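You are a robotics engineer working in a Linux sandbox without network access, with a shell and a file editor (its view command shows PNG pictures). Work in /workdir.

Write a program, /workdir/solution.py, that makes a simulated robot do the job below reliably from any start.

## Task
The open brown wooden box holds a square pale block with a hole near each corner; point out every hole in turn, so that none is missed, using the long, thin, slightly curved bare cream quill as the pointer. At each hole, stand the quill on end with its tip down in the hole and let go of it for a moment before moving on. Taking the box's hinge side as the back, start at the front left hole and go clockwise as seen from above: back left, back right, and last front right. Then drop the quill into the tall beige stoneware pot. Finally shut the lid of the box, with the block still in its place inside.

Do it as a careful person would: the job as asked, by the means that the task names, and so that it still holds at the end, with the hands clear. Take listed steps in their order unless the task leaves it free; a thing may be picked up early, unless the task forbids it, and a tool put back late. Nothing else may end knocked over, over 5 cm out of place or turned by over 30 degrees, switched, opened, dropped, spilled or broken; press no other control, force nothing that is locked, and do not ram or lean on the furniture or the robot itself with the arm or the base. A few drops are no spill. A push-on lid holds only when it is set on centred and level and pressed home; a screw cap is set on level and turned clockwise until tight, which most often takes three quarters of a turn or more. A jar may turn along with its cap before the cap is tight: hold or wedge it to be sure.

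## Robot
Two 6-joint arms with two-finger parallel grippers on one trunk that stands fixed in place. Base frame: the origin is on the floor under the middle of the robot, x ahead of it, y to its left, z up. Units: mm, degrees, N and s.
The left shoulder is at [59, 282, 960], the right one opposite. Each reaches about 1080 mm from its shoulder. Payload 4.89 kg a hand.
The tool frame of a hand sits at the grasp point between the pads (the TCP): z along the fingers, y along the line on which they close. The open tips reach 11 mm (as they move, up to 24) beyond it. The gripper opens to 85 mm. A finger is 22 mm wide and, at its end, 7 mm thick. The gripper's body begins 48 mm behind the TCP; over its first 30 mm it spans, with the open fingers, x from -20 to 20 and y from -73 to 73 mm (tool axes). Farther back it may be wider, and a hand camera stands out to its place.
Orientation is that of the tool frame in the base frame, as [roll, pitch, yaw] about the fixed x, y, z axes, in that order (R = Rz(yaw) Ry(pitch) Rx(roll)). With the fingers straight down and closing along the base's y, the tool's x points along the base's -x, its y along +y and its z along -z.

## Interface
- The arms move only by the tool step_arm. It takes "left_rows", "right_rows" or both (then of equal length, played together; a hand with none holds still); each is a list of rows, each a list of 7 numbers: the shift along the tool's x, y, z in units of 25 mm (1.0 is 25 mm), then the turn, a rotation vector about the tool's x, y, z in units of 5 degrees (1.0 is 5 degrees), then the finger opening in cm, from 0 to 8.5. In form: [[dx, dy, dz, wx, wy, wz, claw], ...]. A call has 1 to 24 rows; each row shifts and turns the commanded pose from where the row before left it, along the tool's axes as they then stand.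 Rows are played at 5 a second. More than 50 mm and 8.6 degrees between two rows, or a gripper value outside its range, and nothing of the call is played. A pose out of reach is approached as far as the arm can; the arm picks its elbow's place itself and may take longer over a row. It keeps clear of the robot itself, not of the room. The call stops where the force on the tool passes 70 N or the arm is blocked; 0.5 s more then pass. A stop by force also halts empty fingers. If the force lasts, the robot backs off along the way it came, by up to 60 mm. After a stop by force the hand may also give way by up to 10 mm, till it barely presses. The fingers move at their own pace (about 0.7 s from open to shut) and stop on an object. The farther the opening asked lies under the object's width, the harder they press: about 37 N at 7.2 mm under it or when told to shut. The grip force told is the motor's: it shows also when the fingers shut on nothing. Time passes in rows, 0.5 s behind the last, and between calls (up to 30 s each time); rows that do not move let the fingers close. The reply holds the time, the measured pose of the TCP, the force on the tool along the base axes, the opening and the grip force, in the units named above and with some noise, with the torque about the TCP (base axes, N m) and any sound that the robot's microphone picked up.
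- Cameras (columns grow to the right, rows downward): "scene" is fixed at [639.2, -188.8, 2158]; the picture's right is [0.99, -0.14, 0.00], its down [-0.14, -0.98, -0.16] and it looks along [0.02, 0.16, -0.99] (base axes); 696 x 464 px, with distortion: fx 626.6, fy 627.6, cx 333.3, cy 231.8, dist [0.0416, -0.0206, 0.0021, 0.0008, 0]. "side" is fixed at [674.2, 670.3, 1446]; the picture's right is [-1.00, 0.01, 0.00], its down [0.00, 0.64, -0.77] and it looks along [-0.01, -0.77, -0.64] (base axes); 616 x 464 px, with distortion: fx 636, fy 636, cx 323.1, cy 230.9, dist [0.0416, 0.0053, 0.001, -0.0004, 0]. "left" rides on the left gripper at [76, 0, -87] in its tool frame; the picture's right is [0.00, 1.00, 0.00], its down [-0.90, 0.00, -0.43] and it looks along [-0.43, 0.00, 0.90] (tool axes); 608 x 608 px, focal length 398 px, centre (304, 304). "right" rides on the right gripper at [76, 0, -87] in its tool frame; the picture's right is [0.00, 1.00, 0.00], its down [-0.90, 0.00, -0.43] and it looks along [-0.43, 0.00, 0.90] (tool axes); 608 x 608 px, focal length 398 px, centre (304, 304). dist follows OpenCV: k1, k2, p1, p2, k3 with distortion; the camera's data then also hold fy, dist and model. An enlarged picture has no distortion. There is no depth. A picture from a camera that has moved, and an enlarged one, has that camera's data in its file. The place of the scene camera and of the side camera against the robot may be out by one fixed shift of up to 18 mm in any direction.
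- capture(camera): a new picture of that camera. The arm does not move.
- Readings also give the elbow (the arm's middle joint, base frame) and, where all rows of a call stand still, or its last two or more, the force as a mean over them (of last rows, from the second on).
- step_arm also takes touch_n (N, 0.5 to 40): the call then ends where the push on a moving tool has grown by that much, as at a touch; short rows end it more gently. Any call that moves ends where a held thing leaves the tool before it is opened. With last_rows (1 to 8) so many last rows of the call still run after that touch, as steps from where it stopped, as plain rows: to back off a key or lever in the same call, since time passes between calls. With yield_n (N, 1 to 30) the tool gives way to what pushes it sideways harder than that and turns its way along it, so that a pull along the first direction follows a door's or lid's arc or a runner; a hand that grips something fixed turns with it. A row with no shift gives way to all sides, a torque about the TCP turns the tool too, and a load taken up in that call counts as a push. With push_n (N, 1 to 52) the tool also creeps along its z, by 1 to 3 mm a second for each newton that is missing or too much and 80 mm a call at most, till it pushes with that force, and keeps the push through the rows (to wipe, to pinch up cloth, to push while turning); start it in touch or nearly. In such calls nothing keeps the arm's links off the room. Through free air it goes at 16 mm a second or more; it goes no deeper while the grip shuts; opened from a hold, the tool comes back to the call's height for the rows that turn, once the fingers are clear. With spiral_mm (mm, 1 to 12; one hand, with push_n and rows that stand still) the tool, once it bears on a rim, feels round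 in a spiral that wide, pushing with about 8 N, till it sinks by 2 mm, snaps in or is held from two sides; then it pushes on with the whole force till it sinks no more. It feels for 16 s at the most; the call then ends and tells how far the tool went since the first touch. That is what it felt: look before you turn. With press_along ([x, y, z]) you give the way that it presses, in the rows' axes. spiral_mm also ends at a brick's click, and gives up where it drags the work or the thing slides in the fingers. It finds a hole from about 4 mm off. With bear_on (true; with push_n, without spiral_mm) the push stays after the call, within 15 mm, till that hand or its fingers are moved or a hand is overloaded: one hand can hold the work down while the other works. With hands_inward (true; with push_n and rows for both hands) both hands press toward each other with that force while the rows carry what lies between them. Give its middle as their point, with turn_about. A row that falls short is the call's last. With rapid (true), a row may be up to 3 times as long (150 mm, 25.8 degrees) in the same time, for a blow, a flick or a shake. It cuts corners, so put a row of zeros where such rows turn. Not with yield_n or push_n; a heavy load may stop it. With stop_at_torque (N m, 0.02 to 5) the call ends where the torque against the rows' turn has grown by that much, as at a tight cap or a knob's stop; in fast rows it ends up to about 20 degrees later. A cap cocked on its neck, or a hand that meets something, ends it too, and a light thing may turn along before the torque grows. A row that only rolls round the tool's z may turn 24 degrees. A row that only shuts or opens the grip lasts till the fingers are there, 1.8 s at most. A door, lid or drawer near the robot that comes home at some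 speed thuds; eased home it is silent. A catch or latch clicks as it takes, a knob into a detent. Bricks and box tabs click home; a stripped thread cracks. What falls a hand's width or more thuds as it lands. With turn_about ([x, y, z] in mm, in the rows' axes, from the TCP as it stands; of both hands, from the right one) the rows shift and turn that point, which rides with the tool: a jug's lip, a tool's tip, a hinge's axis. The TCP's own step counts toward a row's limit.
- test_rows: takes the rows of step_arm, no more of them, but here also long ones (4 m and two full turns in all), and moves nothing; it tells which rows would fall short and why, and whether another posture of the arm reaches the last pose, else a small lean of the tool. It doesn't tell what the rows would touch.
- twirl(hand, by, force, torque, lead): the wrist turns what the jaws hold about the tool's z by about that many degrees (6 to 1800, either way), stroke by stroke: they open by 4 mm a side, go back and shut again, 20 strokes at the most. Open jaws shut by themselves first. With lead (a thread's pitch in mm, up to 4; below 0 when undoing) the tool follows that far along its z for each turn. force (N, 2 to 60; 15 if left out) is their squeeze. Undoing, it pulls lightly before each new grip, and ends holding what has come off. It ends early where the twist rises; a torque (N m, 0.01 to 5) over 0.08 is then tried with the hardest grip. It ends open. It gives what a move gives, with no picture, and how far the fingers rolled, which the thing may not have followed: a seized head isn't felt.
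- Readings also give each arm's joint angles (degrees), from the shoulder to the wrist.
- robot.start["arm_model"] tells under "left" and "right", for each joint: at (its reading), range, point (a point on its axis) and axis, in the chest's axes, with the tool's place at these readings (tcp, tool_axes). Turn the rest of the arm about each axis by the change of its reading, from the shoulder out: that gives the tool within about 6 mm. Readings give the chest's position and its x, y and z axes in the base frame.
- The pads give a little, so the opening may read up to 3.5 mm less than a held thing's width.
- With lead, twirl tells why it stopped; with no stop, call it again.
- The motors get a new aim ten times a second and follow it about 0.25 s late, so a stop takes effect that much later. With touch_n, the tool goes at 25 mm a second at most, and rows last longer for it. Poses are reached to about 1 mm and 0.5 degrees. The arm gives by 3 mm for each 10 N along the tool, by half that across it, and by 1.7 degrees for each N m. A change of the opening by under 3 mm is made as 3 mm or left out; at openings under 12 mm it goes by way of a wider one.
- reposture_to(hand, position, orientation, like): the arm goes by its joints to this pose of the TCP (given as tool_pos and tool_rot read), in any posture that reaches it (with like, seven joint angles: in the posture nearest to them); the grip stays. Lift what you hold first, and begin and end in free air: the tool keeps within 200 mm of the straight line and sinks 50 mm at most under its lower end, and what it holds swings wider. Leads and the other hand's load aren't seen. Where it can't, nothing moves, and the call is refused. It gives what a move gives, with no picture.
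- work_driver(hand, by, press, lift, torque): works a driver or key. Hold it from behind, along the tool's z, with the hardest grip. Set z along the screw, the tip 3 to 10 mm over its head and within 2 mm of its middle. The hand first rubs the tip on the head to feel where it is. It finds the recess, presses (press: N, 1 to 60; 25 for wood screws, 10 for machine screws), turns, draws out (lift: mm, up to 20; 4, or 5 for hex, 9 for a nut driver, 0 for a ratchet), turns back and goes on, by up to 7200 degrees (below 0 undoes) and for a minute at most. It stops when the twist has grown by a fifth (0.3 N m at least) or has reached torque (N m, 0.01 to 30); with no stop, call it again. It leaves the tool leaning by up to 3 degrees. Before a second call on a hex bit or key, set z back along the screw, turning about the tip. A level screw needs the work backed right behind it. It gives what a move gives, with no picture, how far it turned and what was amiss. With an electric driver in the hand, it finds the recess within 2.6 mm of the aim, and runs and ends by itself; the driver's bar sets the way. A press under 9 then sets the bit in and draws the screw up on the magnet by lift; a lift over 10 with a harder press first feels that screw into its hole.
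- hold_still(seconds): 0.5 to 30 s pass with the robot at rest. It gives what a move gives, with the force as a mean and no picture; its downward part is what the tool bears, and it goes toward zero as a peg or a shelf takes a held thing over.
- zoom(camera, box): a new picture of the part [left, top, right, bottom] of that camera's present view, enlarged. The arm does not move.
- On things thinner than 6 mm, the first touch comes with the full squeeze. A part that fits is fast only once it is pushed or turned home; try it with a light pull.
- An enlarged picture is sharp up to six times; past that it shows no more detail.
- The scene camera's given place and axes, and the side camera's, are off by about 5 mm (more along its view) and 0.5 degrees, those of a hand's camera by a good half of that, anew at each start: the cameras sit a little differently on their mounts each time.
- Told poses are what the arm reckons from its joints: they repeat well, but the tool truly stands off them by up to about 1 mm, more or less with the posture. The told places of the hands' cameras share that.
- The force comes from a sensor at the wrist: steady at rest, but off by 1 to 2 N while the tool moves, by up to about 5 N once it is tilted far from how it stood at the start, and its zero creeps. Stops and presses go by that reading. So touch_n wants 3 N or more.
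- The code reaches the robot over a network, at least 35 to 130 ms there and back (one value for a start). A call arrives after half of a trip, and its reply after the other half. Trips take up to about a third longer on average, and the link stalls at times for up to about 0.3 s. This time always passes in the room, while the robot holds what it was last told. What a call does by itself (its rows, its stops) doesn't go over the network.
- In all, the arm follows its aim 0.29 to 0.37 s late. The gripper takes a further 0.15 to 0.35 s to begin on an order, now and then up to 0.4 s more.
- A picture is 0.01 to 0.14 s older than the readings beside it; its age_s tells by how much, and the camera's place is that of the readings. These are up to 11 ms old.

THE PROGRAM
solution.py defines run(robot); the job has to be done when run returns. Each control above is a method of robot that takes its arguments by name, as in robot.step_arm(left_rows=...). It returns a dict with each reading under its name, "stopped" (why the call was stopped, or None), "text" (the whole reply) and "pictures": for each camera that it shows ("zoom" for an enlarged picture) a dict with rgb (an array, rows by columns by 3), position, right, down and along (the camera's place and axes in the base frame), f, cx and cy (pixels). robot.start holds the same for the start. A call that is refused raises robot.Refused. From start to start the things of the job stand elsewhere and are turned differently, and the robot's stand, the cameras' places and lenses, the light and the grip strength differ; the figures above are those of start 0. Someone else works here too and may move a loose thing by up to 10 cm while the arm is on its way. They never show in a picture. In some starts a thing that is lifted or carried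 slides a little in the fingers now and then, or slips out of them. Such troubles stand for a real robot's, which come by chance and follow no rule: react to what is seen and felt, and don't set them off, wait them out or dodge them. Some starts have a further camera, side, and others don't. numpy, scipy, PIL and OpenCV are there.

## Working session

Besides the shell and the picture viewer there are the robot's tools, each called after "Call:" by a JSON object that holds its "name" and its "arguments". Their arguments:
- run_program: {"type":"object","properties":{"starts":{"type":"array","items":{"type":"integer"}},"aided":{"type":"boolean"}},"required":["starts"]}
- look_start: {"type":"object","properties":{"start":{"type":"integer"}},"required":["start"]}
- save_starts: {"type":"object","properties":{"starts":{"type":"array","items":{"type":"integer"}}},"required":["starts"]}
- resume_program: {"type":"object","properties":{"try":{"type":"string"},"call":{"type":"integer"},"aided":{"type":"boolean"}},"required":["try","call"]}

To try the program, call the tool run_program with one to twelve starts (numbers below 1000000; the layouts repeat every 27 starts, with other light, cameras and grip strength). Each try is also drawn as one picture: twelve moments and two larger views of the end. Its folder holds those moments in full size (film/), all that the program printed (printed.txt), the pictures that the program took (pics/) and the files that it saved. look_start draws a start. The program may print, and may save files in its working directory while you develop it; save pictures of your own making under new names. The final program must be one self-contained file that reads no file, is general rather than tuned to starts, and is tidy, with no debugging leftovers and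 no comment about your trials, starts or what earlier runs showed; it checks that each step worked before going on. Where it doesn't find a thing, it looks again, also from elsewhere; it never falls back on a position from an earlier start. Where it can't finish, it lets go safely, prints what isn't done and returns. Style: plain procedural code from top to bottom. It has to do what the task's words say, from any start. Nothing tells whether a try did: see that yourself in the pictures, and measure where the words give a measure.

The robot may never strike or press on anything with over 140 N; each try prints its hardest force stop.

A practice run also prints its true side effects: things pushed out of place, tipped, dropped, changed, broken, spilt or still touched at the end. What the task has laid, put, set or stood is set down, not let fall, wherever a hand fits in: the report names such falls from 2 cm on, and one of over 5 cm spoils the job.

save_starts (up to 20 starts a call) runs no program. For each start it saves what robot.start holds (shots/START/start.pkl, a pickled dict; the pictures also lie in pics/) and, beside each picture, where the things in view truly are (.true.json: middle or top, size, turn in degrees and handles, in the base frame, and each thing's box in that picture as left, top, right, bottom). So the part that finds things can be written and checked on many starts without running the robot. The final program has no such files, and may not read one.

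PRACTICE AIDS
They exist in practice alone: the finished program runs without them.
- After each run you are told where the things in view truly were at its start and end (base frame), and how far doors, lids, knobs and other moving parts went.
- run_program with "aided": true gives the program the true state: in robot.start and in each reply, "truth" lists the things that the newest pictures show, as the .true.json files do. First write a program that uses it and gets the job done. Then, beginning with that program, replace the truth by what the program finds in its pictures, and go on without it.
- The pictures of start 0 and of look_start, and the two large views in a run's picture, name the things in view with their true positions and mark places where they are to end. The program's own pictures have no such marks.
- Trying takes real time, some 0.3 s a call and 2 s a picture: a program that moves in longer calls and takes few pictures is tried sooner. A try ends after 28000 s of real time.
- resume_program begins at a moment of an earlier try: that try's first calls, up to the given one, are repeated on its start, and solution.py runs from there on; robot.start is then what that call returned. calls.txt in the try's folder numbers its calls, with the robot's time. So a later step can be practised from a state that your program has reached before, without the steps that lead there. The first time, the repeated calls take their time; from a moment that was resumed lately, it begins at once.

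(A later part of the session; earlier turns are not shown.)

View /tmp/a.png

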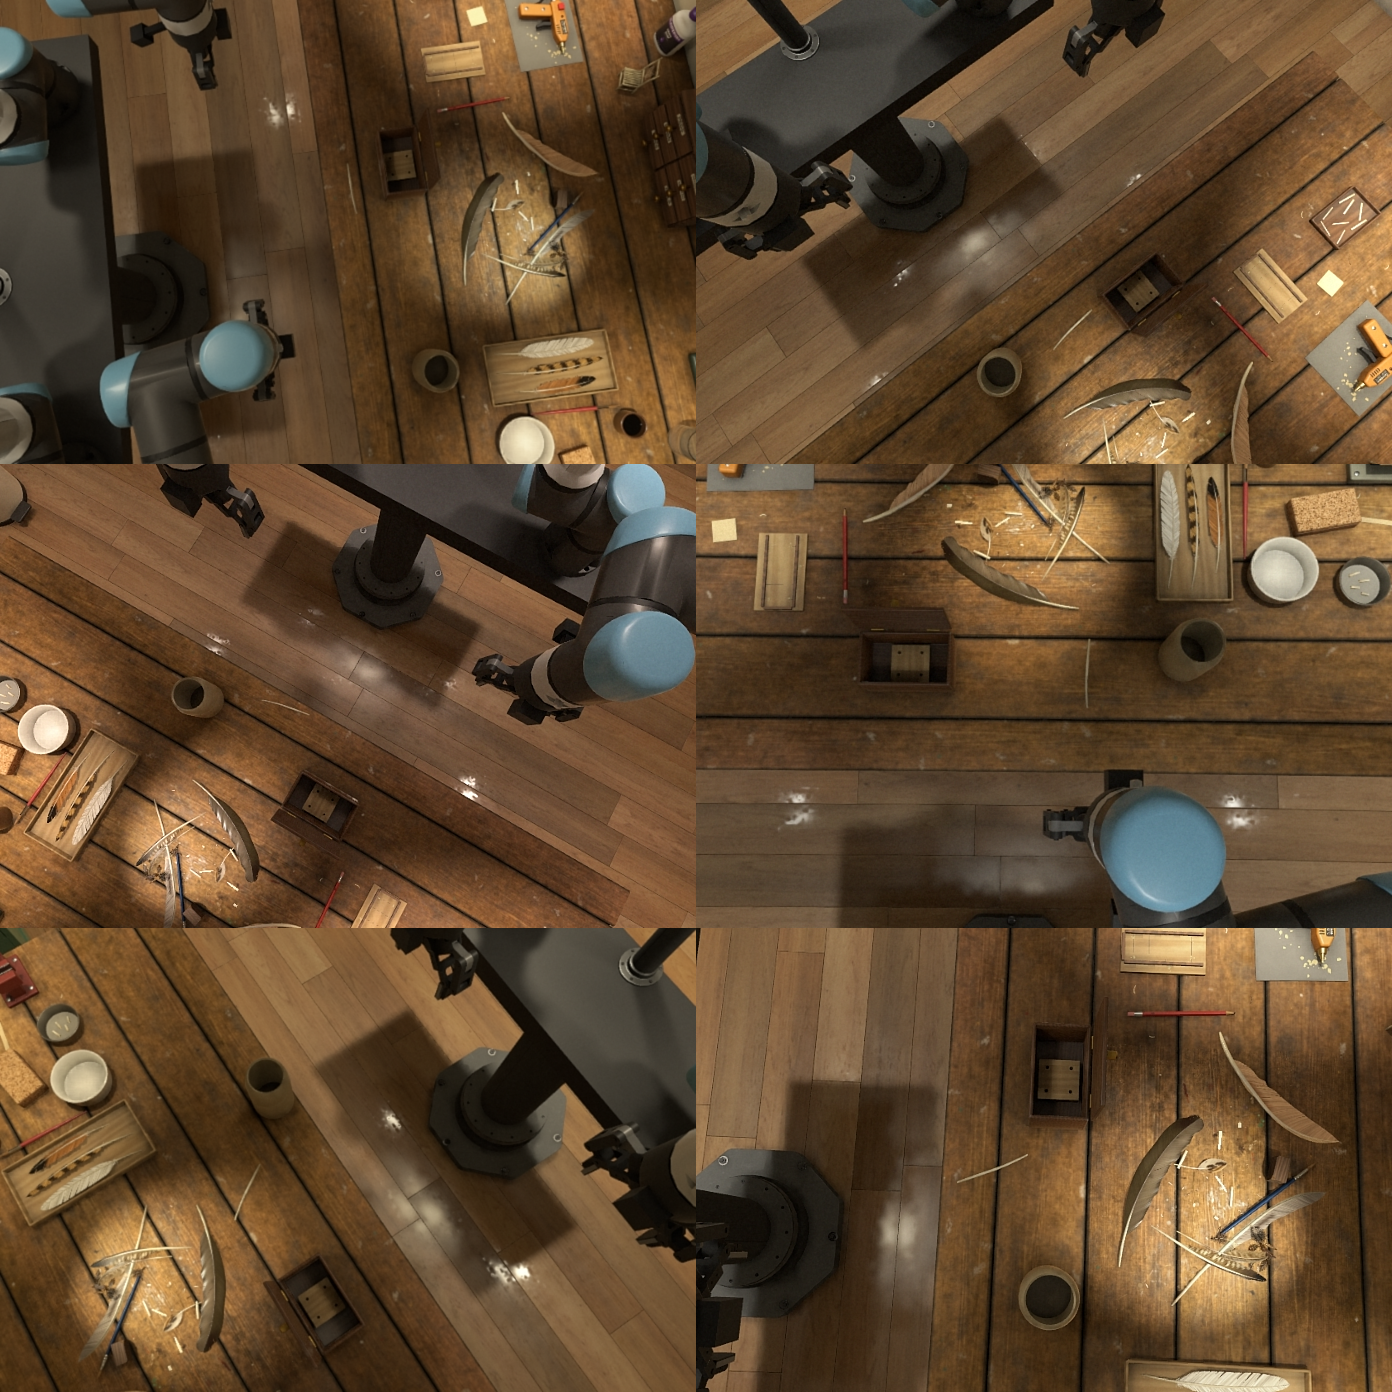

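```bash
mkdir -p /workdir/dev; cd /workdir; cat > dev/base.py <<'E'
import numpy as np, cv2, pickle, time
from scipy.spatial.transform import Rotation as Rot
np.set_printoptions(precision=2,suppress=True,linewidth=200)
S={}
def unit(v):
    v=np.asarray(v,float); return v/np.linalg.norm(v)
def pose(h):
    r=S['r']; return np.array(r[h+'_tool_pos'],float),Rot.from_euler('xyz',r[h+'_tool_rot'],degrees=True).as_matrix()
def rows_to(p0,R0,p1,R1,claw,mm=40,deg=7):
    rv=Rot.from_matrix(R0.T@R1).as_rotvec(degrees=True)
    n=int(max(1,np.ceil(np.linalg.norm(p1-p0)/mm),np.ceil(np.linalg.norm(rv)/deg)))
    rows=[]
    for i in range(n):
        R=R0@Rot.from_rotvec(rv*i/n,degrees=True).as_matrix()
        rows.append([*map(float,R.T@(p1-p0)/n/25),*map(float,rv/n/5),claw/10])
    return rows
def move(h,p,R=None,claw=None,mm=40,deg=7,**k):
    p0,R0=pose(h)
    if R is None:R=R0
    if claw is not None:S[h+'claw']=claw
    rows=rows_to(p0,R0,np.array(p,float),R,S.get(h+'claw',85),mm,deg)
    for i in range(0,len(rows),24):
        t=time.time()
        S['r']=S['robot'].step_arm(**{h+'_rows':rows[i:i+24]},**k)
        if S['r']['stopped']:break
    p1,R1=pose(h)
    print('move',h,np.array(p,float),'err',p1-p,np.round(np.degrees(Rot.from_matrix(R.T@R1).magnitude()),2),'stop',S['r']['stopped'],'F',S['r'][h+'_force'],'w',S['r'][h+'_gripper_width'],'q',S['r'][h+'_joint angles'],'t',S['r']['t'],list(S['r'].get('pictures',{})),round(time.time()-t,2))
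    return S['r']
def frame(z,x):
    z=unit(z);x=np.array(x,float);x=unit(x-z*(x@z));return np.column_stack([x,np.cross(z,x),z])
CAMP=np.array([76,0,-87.]);CAMR=np.column_stack([[0,1,0],unit([-.902,0,-.4315]),unit([-.4315,0,.902])])
def cam_pose(eye,target,xhint):
    a=unit(np.array(target,float)-eye);d=-np.array(xhint,float);d=unit(d-a*(d@a))
    R=np.column_stack([np.cross(d,a),d,a])@CAMR.T
    return np.array(eye,float)-R@CAMP,R
def proj(c,P):
    d=np.atleast_2d(P)-c['position'];z=d@c['along'];x=d@c['right']/z;y=d@c['down']/z
    if c.get('dist') is not None:
        k1,k2,p1,p2,k3=c['dist'];r2=x*x+y*y;g=1+k1*r2+k2*r2**2+k3*r2**3
        x,y=x*g+2*p1*x*y+p2*(r2+2*x*x),y*g+p1*(r2+2*y*y)+2*p2*x*y
    return np.column_stack([c['f']*x+c['cx'],c.get('fy',c['f'])*y+c['cy']])
def keep(name,c):
    cv2.imwrite(name+'.png',c['rgb'][:,:,::-1]);pickle.dump(dict(c),open(name+'.pkl','wb'))
def cap(cam,name):
    t=time.time();r=S['robot'].capture(camera=cam);c=r['pictures'][cam];keep(name,c);print('cap',name,list(r['pictures']),round(time.time()-t,2),r.get('t'));S['c'+cam]=c;return c
def zoom(cam,P,half,name):
    u,v=proj(S['c'+cam],P)[0]
    t=time.time();r=S['robot'].zoom(camera=cam,box=[int(u-half),int(v-half),int(u+half),int(v+half)]);c=r['pictures']['zoom'];keep(name,c)
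    print('zoom',name,[int(u-half),int(v-half),int(u+half),int(v+half)],{a:(b if a!='rgb' else b.shape) for a,b in c.items()},round(time.time()-t,2),r.get('t'));return c
def truth(r,name):
    t=r['truth']
    if isinstance(t,dict):t=t['things']
    for x in t:
        if x['name']==name:return x
E
cat dev/base.py - > solution.py <<'E'
def run(robot):
    S['robot']=robot;S['r']=robot.start
    print(robot.start['truth'])
    q=np.array(truth(robot.start,'curved long quill')['centre']);b=np.array(truth(robot.start,'first jig hole')['top'])+[19,-19,0]
    pot=np.array(truth(robot.start,'stoneware feather pot')['centre'])
    S['cscene']=robot.start['pictures']['scene'];S['cside']=robot.start['pictures']['side']
    zoom('scene',b,45,'sc_box');zoom('scene',q,40,'sc_q');zoom('side',b+[0,0,70],90,'sd_box')
    p,R=cam_pose(b+[-20,0,330],b,[-1,0,0]);r=move('left',p,R)
    print(r['text'])
    cap('left','l_box');zoom('left',b,50,'l_boxz')
    p,R=cam_pose(q+[-40,0,200],q,[-1,0,0]);move('left',p,R)
    cap('left','l_q');zoom('left',q,130,'l_qz');zoom('left',q+[-4,55,0],40,'l_qa');zoom('left',q+[4,-55,0],40,'l_qb')
    move('left',[550,350,1100])
    p,R=cam_pose(b+[0,-170,290],b,[-.3,-1,0]);move('right',p,R)
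    cap('right','r_box');zoom('right',b,50,'r_boxz');zoom('right',b+[50,0,110],100,'r_lid')
    p,R=cam_pose(b+[120,-170,330],b+[50,0,100],[-1,0,0]);move('right',p,R)
    cap('right','r_box2');zoom('right',b+[50,0,110],100,'r_lid2')
    p,R=cam_pose(pot+[-40,0,300],pot,[-1,0,0]);move('right',p,R)
    cap('right','r_pot')
E
```

```text
(no output)
```

Call:
{"name": "run_program", "arguments": {"starts": [0], "aided": true}}

```text
start 0: the program ran to its end; ended at 16 s after 21 calls; force stops 0; side effects: none; picture: runs/003_start0/film.png
truly, at the start (base frame, mm): curved long quill middle [716.0, 117.0, 762.0], turned -86.0 degrees; first jig hole top [811.0, 169.0, 771.0], turned -90.0 degrees; third jig hole top [849.0, 169.0, 771.0], turned -90.0 degrees; fourth jig hole top [849.0, 131.0, 771.0], turned -90.0 degrees; second jig hole top [811.0, 131.0, 771.0], turned -90.0 degrees; stoneware feather pot middle [830.0, -304.0, 822.0], turned -6.0 degrees; chair box lid middle [882.0, 150.0, 882.0], turned to 92.1 degrees (shut 0.0, open 105.0)
truly, at the end (base frame, mm): curved long quill middle [716.0, 117.0, 762.0], turned -86.0 degrees; first jig hole top [811.0, 169.0, 771.0], turned -90.0 degrees; third jig hole top [849.0, 169.0, 771.0], turned -90.0 degrees; fourth jig hole top [849.0, 131.0, 771.0], turned -90.0 degrees; second jig hole top [811.0, 131.0, 771.0], turned -90.0 degrees; stoneware feather pot middle [830.0, -304.0, 822.0], turned -6.0 degrees; chair box lid middle [882.0, 150.0, 882.0], turned to 92.1 degrees (shut 0.0, open 105.0); white soaking dish middle [995.0, -480.0, 780.0], turned -90.0 degrees; long feather tray middle [1080.0, -335.0, 770.0], turned -90.0 degrees; barred tail feather middle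 [1084.0, -338.0, 770.0], turned 0.0 degrees; white goose feather middle [1080.0, -296.0, 770.0], turned -1.0 degrees; black-tipped feather middle [1088.0, -376.0, 769.0], turned 1.0 degrees; barred wing feather middle [1069.0, -114.0, 764.0], turned -21.0 degrees; art brush middle [1120.0, -430.0, 765.0], turned -2.0 degrees; speckled pheasant feather middle [1091.0, -103.0, 763.0], turned -11.0 degrees; tan downy feather middle [1095.0, -88.0, 764.0], turned -12.0 degrees
truly, parts that move: chair box lid turns from 0 (shut) to 105 (open) degrees: 92.1 at the start, 92.1 to 92.1 on the way, 92.1 at the end
0.36] 0.4 stop None F [0.0, 0.0, 0.3] w 85.2 q [12.8, 47.1, 0.0, 62.6, 95.5, 87.0, 12.7] t 5.1 [] 1.07
cap l_q ['left'] 1.12 None
zoom l_qz [173, 174, 433, 434] {'position': array([676.4, 116.6, 962.1]), 'right': array([-0.,  1.,  0.]), 'down': array([0.98, 0.  , 0.19]), 'along': array([ 0.19,  0.  , -0.98]), 'f': 931.8, 'cx': 306.3, 'cy': 304.0, 'age_s': 0.07, 'rgb': (608, 608, 3)} 0.75 None
zoom l_qa [371, 257, 451, 337] {'position': array([676.2, 116.6, 962.4]), 'right': array([-0.,  1.,  0.]), 'down': array([0.98, 0.  , 0.19]), 'along': array([ 0.19,  0.  , -0.98]), 'f': 3028.2, 'cx': -509.2, 'cy': 357.2, 'age_s': 0.08, 'rgb': (608, 608, 3)} 0.72 None
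zoom l_qb [155, 271, 235, 351] {'position': array([676.3, 116.4, 962.3]), 'right': array([-0.,  1.,  0.]), 'down': array([0.98, 0.  , 0.19]), 'along': array([ 0.19,  0.  , -0.98]), 'f': 3028.2, 'cx': 1132.4, 'cy': 250.8, 'age_s': 0.099, 'rgb': (608, 608, 3)} 0.73 None
move left [ 550.  350. 1100.] err [ 0.4  0.4 -0.7] 0.36 stop None F [0.6, -0.1, -0.6] w 85.2 q [-6.8, 6.7, 0.0, 86.8, 79.3, 91.6, -6.4] t 8.2 [] 1.57
move right [840.19  61.55 979.81] err [-41.89 -34.85  23.69] 9.52 stop None F [0.0, -0.7, 0.4] w 85.2 q [20.0, 68.1, 0.0, 2.4, 66.4, 82.2, -43.8] t 11.3 [] 1.68
cap r_box ['right'] 1.11 None
zoom r_boxz [245, 287, 345, 387] {'position': array([ 774.3,  -50.8, 1087.1]), 'right': array([-0.89,  0.44,  0.15]), 'down': array([0.45, 0.76, 0.46]), 'along': array([ 0.09,  0.48, -0.87]), 'f': 2422.6, 'cx': 358.7, 'cy': 103.4, 'age_s': 0.1, 'rgb': (608, 608, 3)} 0.7 None
zoom r_lid [153, 350, 353, 550] {'position': array([ 774.4,  -50.8, 1086.7]), 'right': array([-0.89,  0.44,  0.15]), 'down': array([0.45, 0.76, 0.46]), 'along': array([ 0.09,  0.48, -0.87]), 'f': 1211.3, 'cx': 459.0, 'cy': -139.8, 'age_s': 0.099, 'rgb': (608, 608, 3)} 0.74 None
move right [ 953.67   48.63 1008.15] err [-155.37  -21.93   -4.95] 65.39 stop None F [0.3, -0.2, 0.6] w 85.2 q [20.0, 68.2, 0.0, 2.1, 66.2, 82.2, -43.8] t 12.5 [] 0.53
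cap r_box2 ['right'] 0.76 None
zoom r_lid2 [153, 351, 353, 551] {'position': array([ 774.3,  -50.8, 1086.9]), 'right': array([-0.89,  0.44,  0.15]), 'down': array([0.45, 0.76, 0.46]), 'along': array([ 0.09,  0.48, -0.87]), 'f': 1211.3, 'cx': 459.0, 'cy': -142.9, 'age_s': 0.095, 'rgb': (608, 608, 3)} 0.73 None
move right [ 835.45 -304.   1015.8 ] err [-0.55 -0.1  -2.2 ] 0.45 stop None F [-1.2, -1.4, -0.2] w 85.2 q [-1.3, 64.9, 0.0, 5.1, 51.7, 90.1, -1.5] t 15.8 [] 1.86
cap r_pot ['right'] 0.82 None
```

```bash
cd /workdir; ls -R runs/003_start0 | head -80; cat runs/003_start0/calls.txt; cut -c1-400 runs/003_start0/printed.txt | head -50
cat > dev/mont.py <<'E'
import sys,cv2,numpy as np
def mont(fs,out='/tmp/m.png',cols=3,size=608,gain=1.0):
    ims=[]
    for f in fs:
        im=cv2.imread(f) if isinstance(f,str) else f
        s=size/max(im.shape[:2]);im=cv2.resize(im,None,fx=s,fy=s,interpolation=cv2.INTER_AREA if s<1 else cv2.INTER_CUBIC)
        if gain!=1: im=(255*(im/255.)**(1/gain)).astype(np.uint8)
        c=np.zeros((size,size,3),np.uint8);c[:im.shape[0],:im.shape[1]]=im[:size,:size]
        if isinstance(f,str):cv2.putText(c,f[-34:],(4,14),0,.45,(0,255,255),1)
        ims.append(c)
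    while len(ims)%cols:ims.append(np.zeros_like(ims[0]))
    cv2.imwrite(out,np.vstack([np.hstack(ims[i:i+cols]) for i in range(0,len(ims),cols)]))
if __name__=='__main__':
    mont(sys.argv[4:],cols=int(sys.argv[1]),size=int(sys.argv[2]),gain=float(sys.argv[3]))
E
```

```text
runs/003_start0:
calls.txt
film
film.png
l_box.pkl
l_box.png
l_boxz.pkl
l_boxz.png
l_q.pkl
l_q.png
l_qa.pkl
l_qa.png
l_qb.pkl
l_qb.png
l_qz.pkl
l_qz.png
pics
printed.txt
r_box.pkl
r_box.png
r_box2.pkl
r_box2.png
r_boxz.pkl
r_boxz.png
r_lid.pkl
r_lid.png
r_lid2.pkl
r_lid2.png
r_pot.pkl
r_pot.png
sc_box.pkl
sc_box.png
sc_q.pkl
sc_q.png
sd_box.pkl
sd_box.png
solution.py

runs/003_start0/film:
00_0s.png
01_0s.png
02_5s.png
03_5s.png
04_5s.png
05_5s.png
06_11s.png
07_11s.png
08_11s.png
09_11s.png
10_16s.png
11_16s.png

runs/003_start0/pics:
000_left.json
000_left.png
000_right.json
000_right.png
000_scene.json
000_scene.png
000_side.json
000_side.png
001_zoom.json
001_zoom.png
002_zoom.json
002_zoom.png
003_zoom.json
003_zoom.png
005_left.json
005_left.png
006_zoom.json
006_zoom.png
009_left.json
009_left.png
010_zoom.json
010_zoom.png
011_zoom.json
011_zoom.png
012_zoom.json
012_zoom.png
016_right.json
1 0.1 s zoom
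2 0.2 s zoom
3 0.3 s zoom
4 3.1 s step_arm
5 3.2 s capture
6 3.3 s zoom
7 5.1 s step_arm
8 5.2 s capture
9 5.3 s zoom
10 5.4 s zoom
11 5.5 s zoom
12 8.2 s step_arm
13 11.3 s step_arm
14 11.3 s capture
15 11.4 s zoom
16 11.6 s zoom
17 12.5 s step_arm
18 12.5 s capture
19 12.7 s zoom
20 15.8 s step_arm
21 15.8 s capture
[{'name': 'curved long quill', 'centre': [716.0, 117.0, 762.0], 'size': [120.0, 8.0, 4.0], 'yaw': -86.0, 'tilt': 0, 'foot_top_z': [760.0, 764.0]}, {'name': 'first jig hole', 'top': [811.0, 169.0, 771.0], 'size': [6.0, 6.0], 'yaw': -90.0}, {'name': 'third jig hole', 'top': [849.0, 169.0, 771.0], 'size': [6.0, 6.0], 'yaw': -90.0}, {'name': 'fourth jig hole', 'top': [849.0, 131.0, 771.0], 'size': [6.
zoom sc_box [350, 127, 440, 217] {'position': array([ 639.2, -188.8, 2158. ]), 'right': array([ 0.99, -0.14,  0.  ]), 'down': array([-0.14, -0.98, -0.16]), 'along': array([ 0.02,  0.16, -0.99]), 'f': 3206.1, 'cx': 32.7, 'cy': 535.1, 'age_s': 0.092, 'rgb': (460, 696, 3)} 1.14 None
zoom sc_q [308, 154, 388, 234] {'position': array([ 639.2, -188.8, 2158. ]), 'right': array([ 0.99, -0.14,  0.  ]), 'down': array([-0.14, -0.98, -0.16]), 'along': array([ 0.02,  0.16, -0.99]), 'f': 3606.1, 'cx': 263.3, 'cy': 446.9, 'age_s': 0.102, 'rgb': (460, 696, 3)} 0.76 None
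zoom sd_box [103, 247, 283, 427] {'position': array([ 674.2,  670.3, 1446. ]), 'right': array([-1.  ,  0.01,  0.  ]), 'down': array([ 0.  ,  0.64, -0.77]), 'along': array([-0.01, -0.77, -0.64]), 'f': 1640.3, 'cx': 641.6, 'cy': -41.2, 'age_s': 0.09, 'rgb': (462, 616, 3)} 0.69 None
move left [847.69 150.   991.8 ] err [-46.29  16.1   21.2 ] 3.0 stop None F [0.4, -0.7, -0.8] w 85.2 q [8.2, 66.0, 0.0, 3.0, 50.0, 87.3, 7.6] t 3.1 [] 1.66
t: 3.1
left_tool_pos: [801.4, 166.1, 1013.0]
left_tool_rot: [-179.9, -19.1, 179.8]
left_force: [0.4, -0.7, -0.8]
left_moment: [0.07, 0.08, -0.02]
left_gripper_width: 85.2
left_grasp_force: 0.0
left_joint angles: [8.2, 66.0, 0.0, 3.0, 50.0, 87.3, 7.6]
left_elbow: [443.0, 357.9, 1133.0]
left hand out of reach, approached as far as the arm can: row 10 (row 10: joint 3 at its end (1 is at the shoulder); short by 15.0 mm and 1.0 degrees)
right_tool_pos: [520.3, -209.2, 1174.4]
right_tool_rot: [-179.9, 0.1, 179.9]
right_force: [-0.4, -0.2, -0.1]
right_moment: [0.0, -0.08, -0.01]
right_gripper_width: 85.2
right_grasp_force: 0.0
right_joint angles: [9.3, -0.4, 0.0, 85.8, 85.5, 90.1, 9.4]
right_elbow: [56.1, -414.0, 1385.0]
left joints allow a turn about the tool's z of: [180.0, -160.0]
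chest position: [0.1, -0.2, 960.0]
chest axes: [[1.0, -0.0001, -0.0001], [0.0001, 1.0, 0.0], [0.0001, 0.0, 1.0]]
cap l_box ['left'] 0.81 None
zoom l_boxz [236, 290, 336, 390] {'position': array([ 758.4,  166.6, 1120. ]), 'right': array([ 0.,  1., -0.]), 'down': array([ 0.99, -0.  ,  0.11]), 'along': array([ 0.11, -0.  , -0.99]), 'f': 2422.6, 'cx': 413.4, 'cy': 85.1, 'age_s': 0.079, 'rgb': (608, 608, 3)} 0.68 None
move left [728.24 117.   858.96] err [-0.44  0.9  -0.36] 0.4 stop None F [0.0, 0.0, 0.3] w 85.2 q [12.8, 47.1, 0.0, 62.6, 95.5, 87.0, 12.7] t 5.1 [] 1.07
cap l_q ['left'] 1.12 None
zoom l_qz [173, 174, 433, 434] {'position': array([676.4, 116.6, 962.1]), 'right': array([-0.,  1.,  0.]), 'down': array([0.98, 0.  , 0.19]), 'along': array([ 0.19,  0.  , -0.98]), 'f': 931.8, 'cx': 306.3, 'cy': 304.0, 'age_s': 0.07, 'rgb': (608, 608, 3)} 0.75 None
zoom l_qa [371, 257, 451, 337] {'position': array([676.2, 116.6, 962.4]), 'right': array([-0.,  1.,  0.]), 'down': array([0.98, 0.  , 0.19]), 'along': array([ 0.19,  0.  , -0.98]), 'f': 3028.2, 'cx': -509.2, 'cy': 357.2, 'age_s': 0.08, 'rgb': (608, 608, 3)} 0.72 None
zoom l_qb [155, 271, 235, 351] {'position': array([676.3, 116.4, 962.3]), 'right': array([-0.,  1.,  0.]), 'down': array([0.98, 0.  , 0.19]), 'along': array([ 0.19,  0.  , -0.98]), 'f': 3028.2, 'cx': 1132.4, 'cy': 250.8, 'age_s': 0.099, 'rgb': (608, 608, 3)} 0.73 None
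move left [ 550.  350. 1100.] err [ 0.4  0.4 -0.7] 0.36 stop None F [0.6, -0.1, -0.6] w 85.2 q [-6.8, 6.7, 0.0, 86.8, 79.3, 91.6, -6.4] t 8.2 [] 1.57
move right [840.19  61.55 979.81] err [-41.89 -34.85  23.69] 9.52 stop None F [0.0, -0.7, 0.4] w 85.2 q [20.0, 68.1, 0.0, 2.4, 66.4, 82.2, -43.8] t 11.3 [] 1.68
cap r_box ['right'] 1.11 None
zoom r_boxz [245, 287, 345, 387] {'position': array([ 774.3,  -50.8, 1087.1]), 'right': array([-0.89,  0.44,  0.15]), 'down': array([0.45, 0.76, 0.46]), 'along': array([ 0.09,  0.48, -0.87]), 'f': 2422.6, 'cx': 358.7, 'cy': 103.4, 'age_s': 0.1, 'rgb': (608, 608, 3)} 0.7 None
zoom r_lid [153, 350, 353, 550] {'position': array([ 774.4,  -50.8, 1086.7]), 'right': array([-0.89,  0.44,  0.15]), 'down': array([0.45, 0.76, 0.46]), 'along': array([ 0.09,  0.48, -0.87]), 'f': 1211.3, 'cx': 459.0, 'cy': -139.8, 'age_s': 0.099, 'rgb': (608, 608, 3)} 0.74 None
move right [ 953.67   48.63 1008.15] err [-155.37  -21.93   -4.95] 65.39 stop None F [0.3, -0.2, 0.6] w 85.2 q [20.0, 68.2, 0.0, 2.1, 66.2, 82.2, -43.8] t 12.5 [] 0.53
cap r_box2 ['right'] 0.76 None
zoom r_lid2 [153, 351, 353, 551] {'position': array([ 774.3,  -50.8, 1086.9]), 'right': array([-0.89,  0.44,  0.15]), 'down': array([0.45, 0.76, 0.46]), 'along': array([ 0.09,  0.48, -0.87]), 'f': 1211.3, 'cx': 459.0, 'cy': -142.9, 'age_s': 0.095, 'rgb': (608, 608, 3)} 0.73 None
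move right [ 835.45 -304.   1015.8 ] err [-0.55 -0.1  -2.2 ] 0.45 stop None F [-1.2, -1.4, -0.2] w 85.2 q [-1.3, 64.9, 0.0, 5.1, 51.7, 90.1, -1.5] t 15.8 [] 1.86
cap r_pot ['right'] 0.82 None
```

```bash
cd /workdir/runs/003_start0; python3 ../../dev/mont.py 3 608 1.4 l_box.png l_boxz.png l_qz.png l_qa.png l_qb.png r_boxz.png; cp /tmp/m.png /tmp/m1.png;  python3 ../../dev/mont.py 3 608 1.4 r_box.png r_lid.png sd_box.png sc_box.png sc_q.png r_pot.png
```

```text
(no output)
```

View /tmp/m1.png

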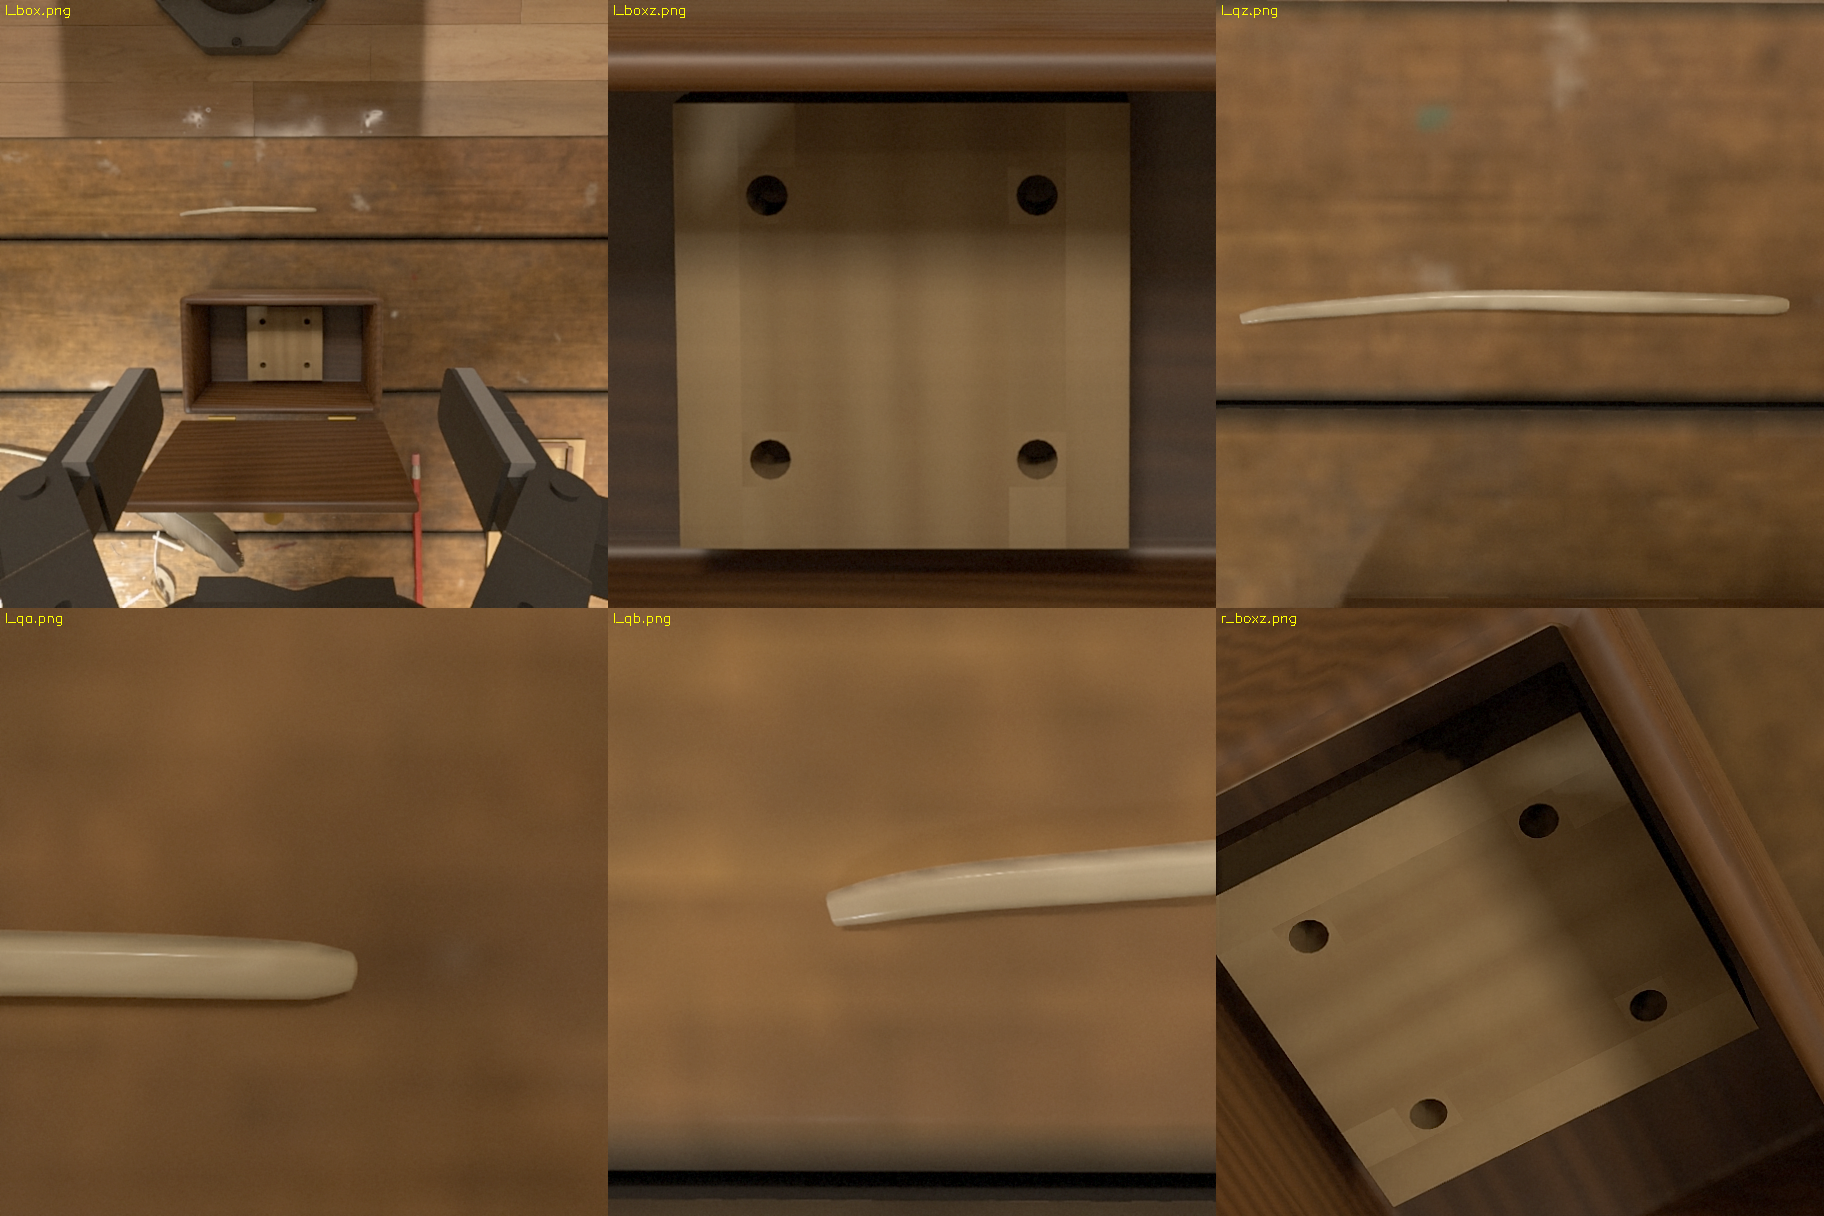

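View /tmp/m.png

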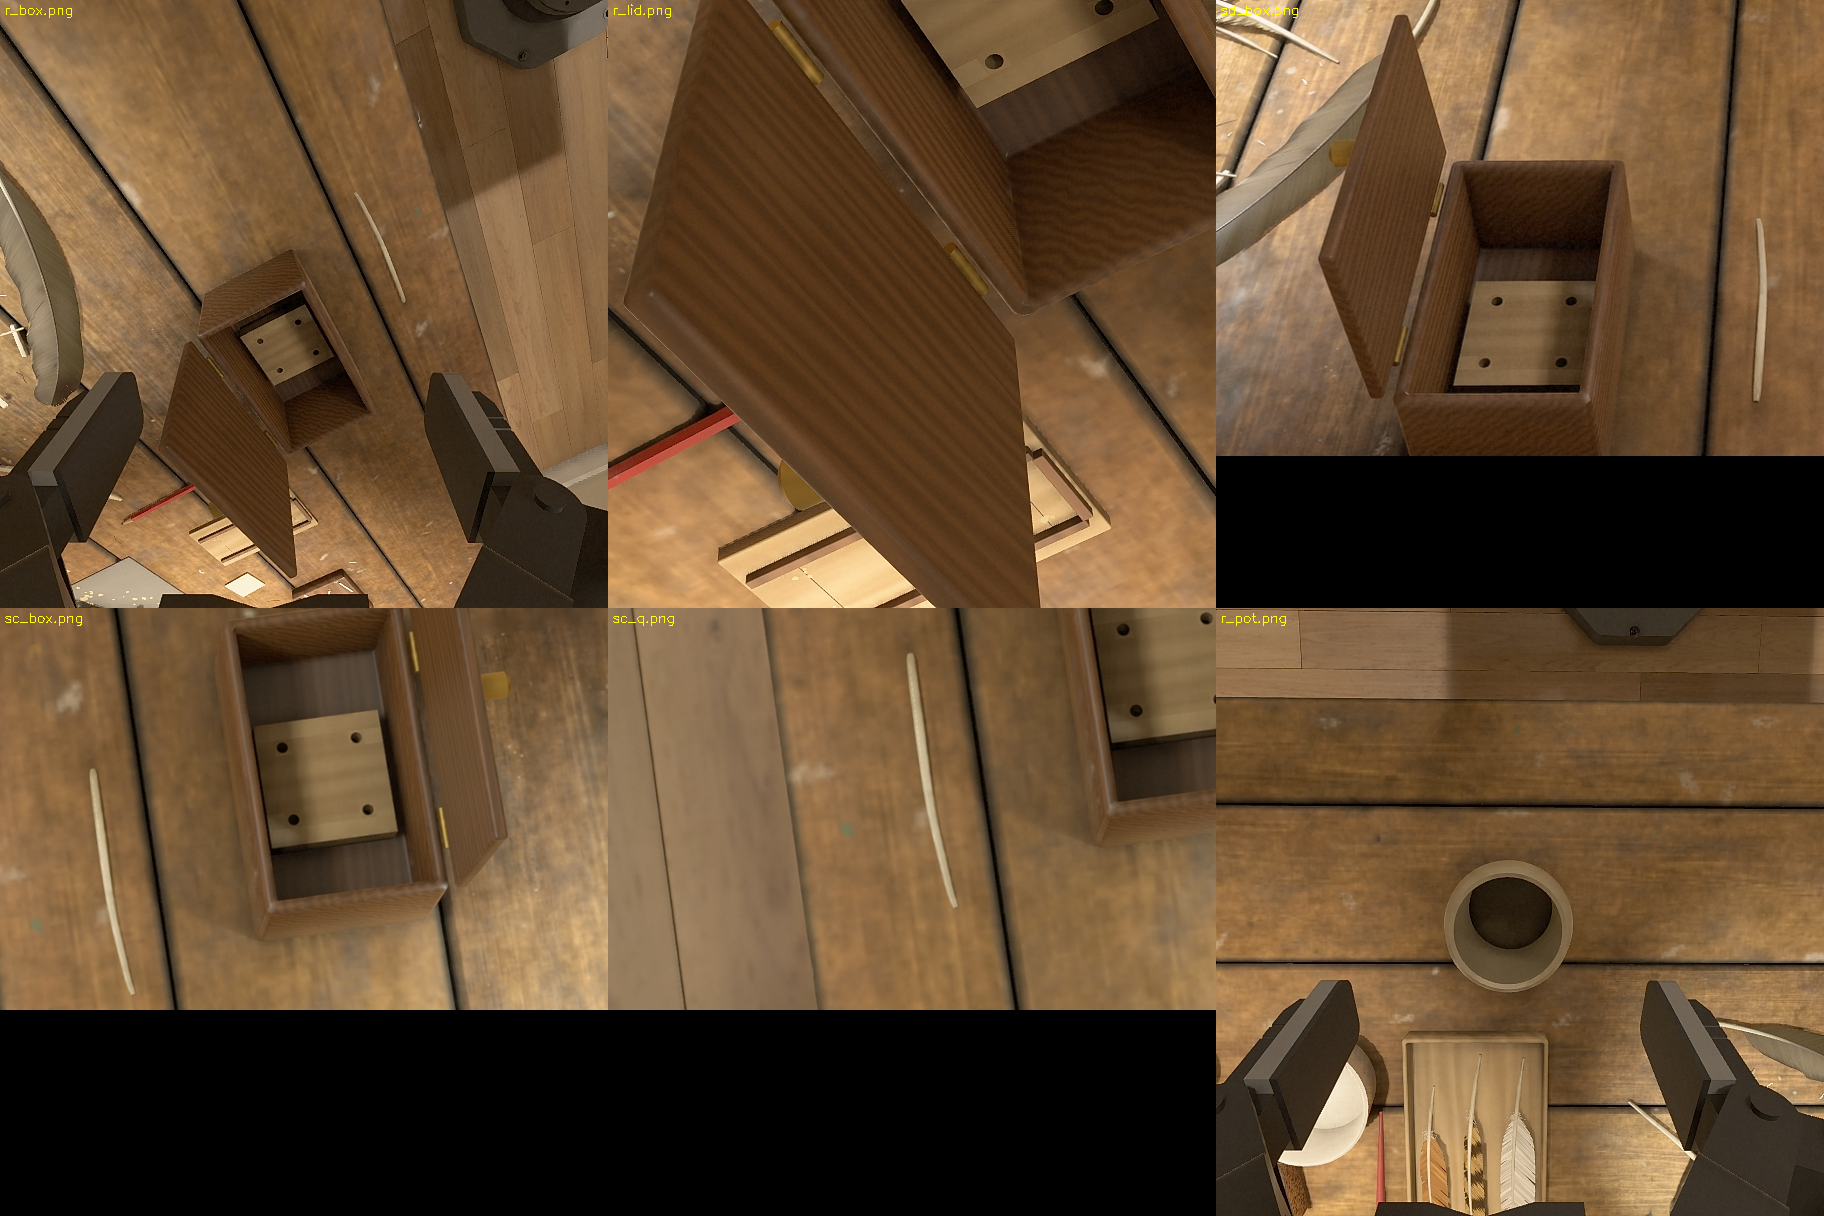

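```bash
cd /workdir/runs/003_start0; cat > /tmp/g.py <<'E'
import sys;sys.path.insert(0,'/workdir/dev')
from base import *
def ray(c,uv):
    uv=np.atleast_2d(uv);d=c['along']+((uv[:,0]-c['cx'])/c['f'])[:,None]*c['right']+((uv[:,1]-c['cy'])/c['f'])[:,None]*c['down'];return d/np.linalg.norm(d,axis=1)[:,None]
def onz(c,uv,z):
    d=ray(c,uv);return c['position']+d*((z-c['position'][2])/d[:,2])[:,None]
L=lambda n:pickle.load(open(n+'.pkl','rb'))
c=L('l_boxz')
for z in (775,780,785,790):
    h=onz(c,np.array([[767,195],[1037,195],[1037,459],[770,459]])-[608,0],z)
    k=onz(c,np.array([[674,103],[1130,103],[1129,548],[680,548]])-[608,0],z)
    h2=onz(L('r_boxz'),np.array([[1538,820],[1648,1005],[1428,1113],[1308,936]])-[1216,608],z)
    print(z,h.tolist(),'\n  ',h2.round(1).tolist(),'\n  ',k.round(1).tolist(),np.linalg.norm(h-np.roll(h,1,0),axis=1),np.linalg.norm(h2-np.roll(h2,1,0),axis=1))
c=L('l_qz');im=c['rgb'].astype(float)
b=im[:,:,2]
for u in list(range(26,60,4))+list(range(60,560,20))+list(range(556,576,2)):
    col=b[270:345,u];bg=np.median(col);t=(col.max()*.45+bg*.55);w=np.where(col>t)[0]+270
    if len(w):
        P=onz(c,[[u,w.min()-.5],[u,w.max()+.5]],762);print(u,P.mean(0),round(np.linalg.norm(P[0]-P[1]),2))
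E
python3 /tmp/g.py
```

```text
775 [[812.5700074943794, 129.08529318525007, 775.0], [812.6505033159232, 167.97597965563565, 775.0], [851.5698375088124, 167.91210500059339, 775.0], [851.4984788629715, 128.97987532914195, 775.0]] 
   [[820.2, 133.4, 775.0], [820.3, 172.9, 775.0], [859.8, 172.8, 775.0], [859.7, 133.4, 775.0]] 
   [[799.2, 115.9, 775.0], [799.3, 181.3, 775.0], [864.9, 181.4, 775.0], [864.8, 115.6, 775.0]] [38.93 38.89 38.92 38.93] [39.47 39.47 39.44 39.35]
780 [[811.7849349219971, 129.62898458836236, 780.0], [811.8642641374315, 167.956037921496, 780.0], [850.2195500086847, 167.89308898609204, 780.0], [850.1492255461168, 129.5250945272703, 780.0]] 
   [[819.5, 130.5, 780.0], [819.6, 169.3, 780.0], [858.4, 169.2, 780.0], [858.3, 130.5, 780.0]] 
   [[798.6, 116.7, 780.0], [798.7, 181.1, 780.0], [863.4, 181.1, 780.0], [863.3, 116.4, 780.0]] [38.36 38.33 38.36 38.37] [38.84 38.84 38.81 38.72]
785 [[810.9998623496148, 130.17267599147468, 785.0], [811.0780249589399, 167.93609618735636, 785.0], [848.869262508557, 167.8740729715907, 785.0], [848.7999722292622, 130.0703137253987, 785.0]] 
   [[818.7, 127.5, 785.0], [818.9, 165.8, 785.0], [857.0, 165.6, 785.0], [856.9, 127.5, 785.0]] 
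   [[798.0, 117.4, 785.0], [798.2, 180.9, 785.0], [861.8, 180.9, 785.0], [861.7, 117.1, 785.0]] [37.8  37.76 37.79 37.8 ] [38.21 38.21 38.17 38.09]
790 [[810.2147897772325, 130.716367394587, 790.0], [810.2917857804482, 167.9161544532167, 790.0], [847.5189750084293, 167.85505695708932, 790.0], [847.4507189124075, 130.61553292352707, 790.0]] 
   [[818.0, 124.6, 790.0], [818.1, 162.2, 790.0], [855.7, 162.0, 790.0], [855.6, 124.6, 790.0]] 
   [[797.4, 118.1, 790.0], [797.6, 180.7, 790.0], [860.3, 180.7, 790.0], [860.2, 117.8, 790.0]] [37.24 37.2  37.23 37.24] [37.58 37.58 37.54 37.46]
26 [719.09  55.92 762.  ] 2.25
30 [718.86  56.81 762.  ] 2.69
34 [718.74  57.69 762.  ] 2.47
38 [718.52  58.57 762.  ] 2.92
42 [718.29  59.46 762.  ] 2.91
46 [718.18  60.34 762.  ] 3.14
50 [717.95  61.23 762.  ] 3.14
54 [717.95  62.11 762.  ] 3.14
58 [717.72  62.99 762.  ] 3.13
60 [717.72  63.43 762.  ] 3.13
80 [717.26  67.83 762.  ] 3.13
100 [716.8   72.22 762.  ] 3.13
120 [716.45  76.61 762.  ] 3.35
140 [716.1   80.99 762.  ] 3.57
160 [715.75  85.37 762.  ] 3.35
180 [715.3   89.76 762.  ] 3.34
200 [714.95  94.13 762.  ] 3.12
220 [714.27  98.51 762.  ] 2.22
240 [714.47 102.88 762.  ] 2.22
260 [714.24 107.25 762.  ] 2.67
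280 [714.56 111.62 762.  ] 3.78
300 [714.44 115.99 762.  ] 4.0
320 [714.53 120.37 762.  ] 3.34
340 [714.52 124.74 762.  ] 3.34
360 [714.73 129.12 762.  ] 4.23
380 [714.72 133.49 762.  ] 4.23
400 [714.93 137.87 762.  ] 4.23
420 [715.02 142.25 762.  ] 4.46
440 [714.9  146.63 762.  ] 4.24
460 [714.88 151.   762.  ] 3.79
480 [715.09 155.39 762.  ] 2.9
500 [715.3  159.78 762.  ] 3.8
520 [715.4  164.17 762.  ] 2.68
540 [715.5  168.56 762.  ] 3.8
556 [715.49 172.07 762.  ] 3.8
558 [715.6  172.51 762.  ] 3.58
560 [715.6  172.95 762.  ] 3.58
562 [715.59 173.39 762.  ] 3.58
564 [715.48 173.82 762.  ] 2.91
566 [715.59 174.26 762.  ] 3.13
568 [715.59 174.7  762.  ] 2.68
570 [715.59 175.14 762.  ] 2.68
572 [715.59 175.58 762.  ] 1.79
574 [721.99 176.4  762.  ] 5.21
```

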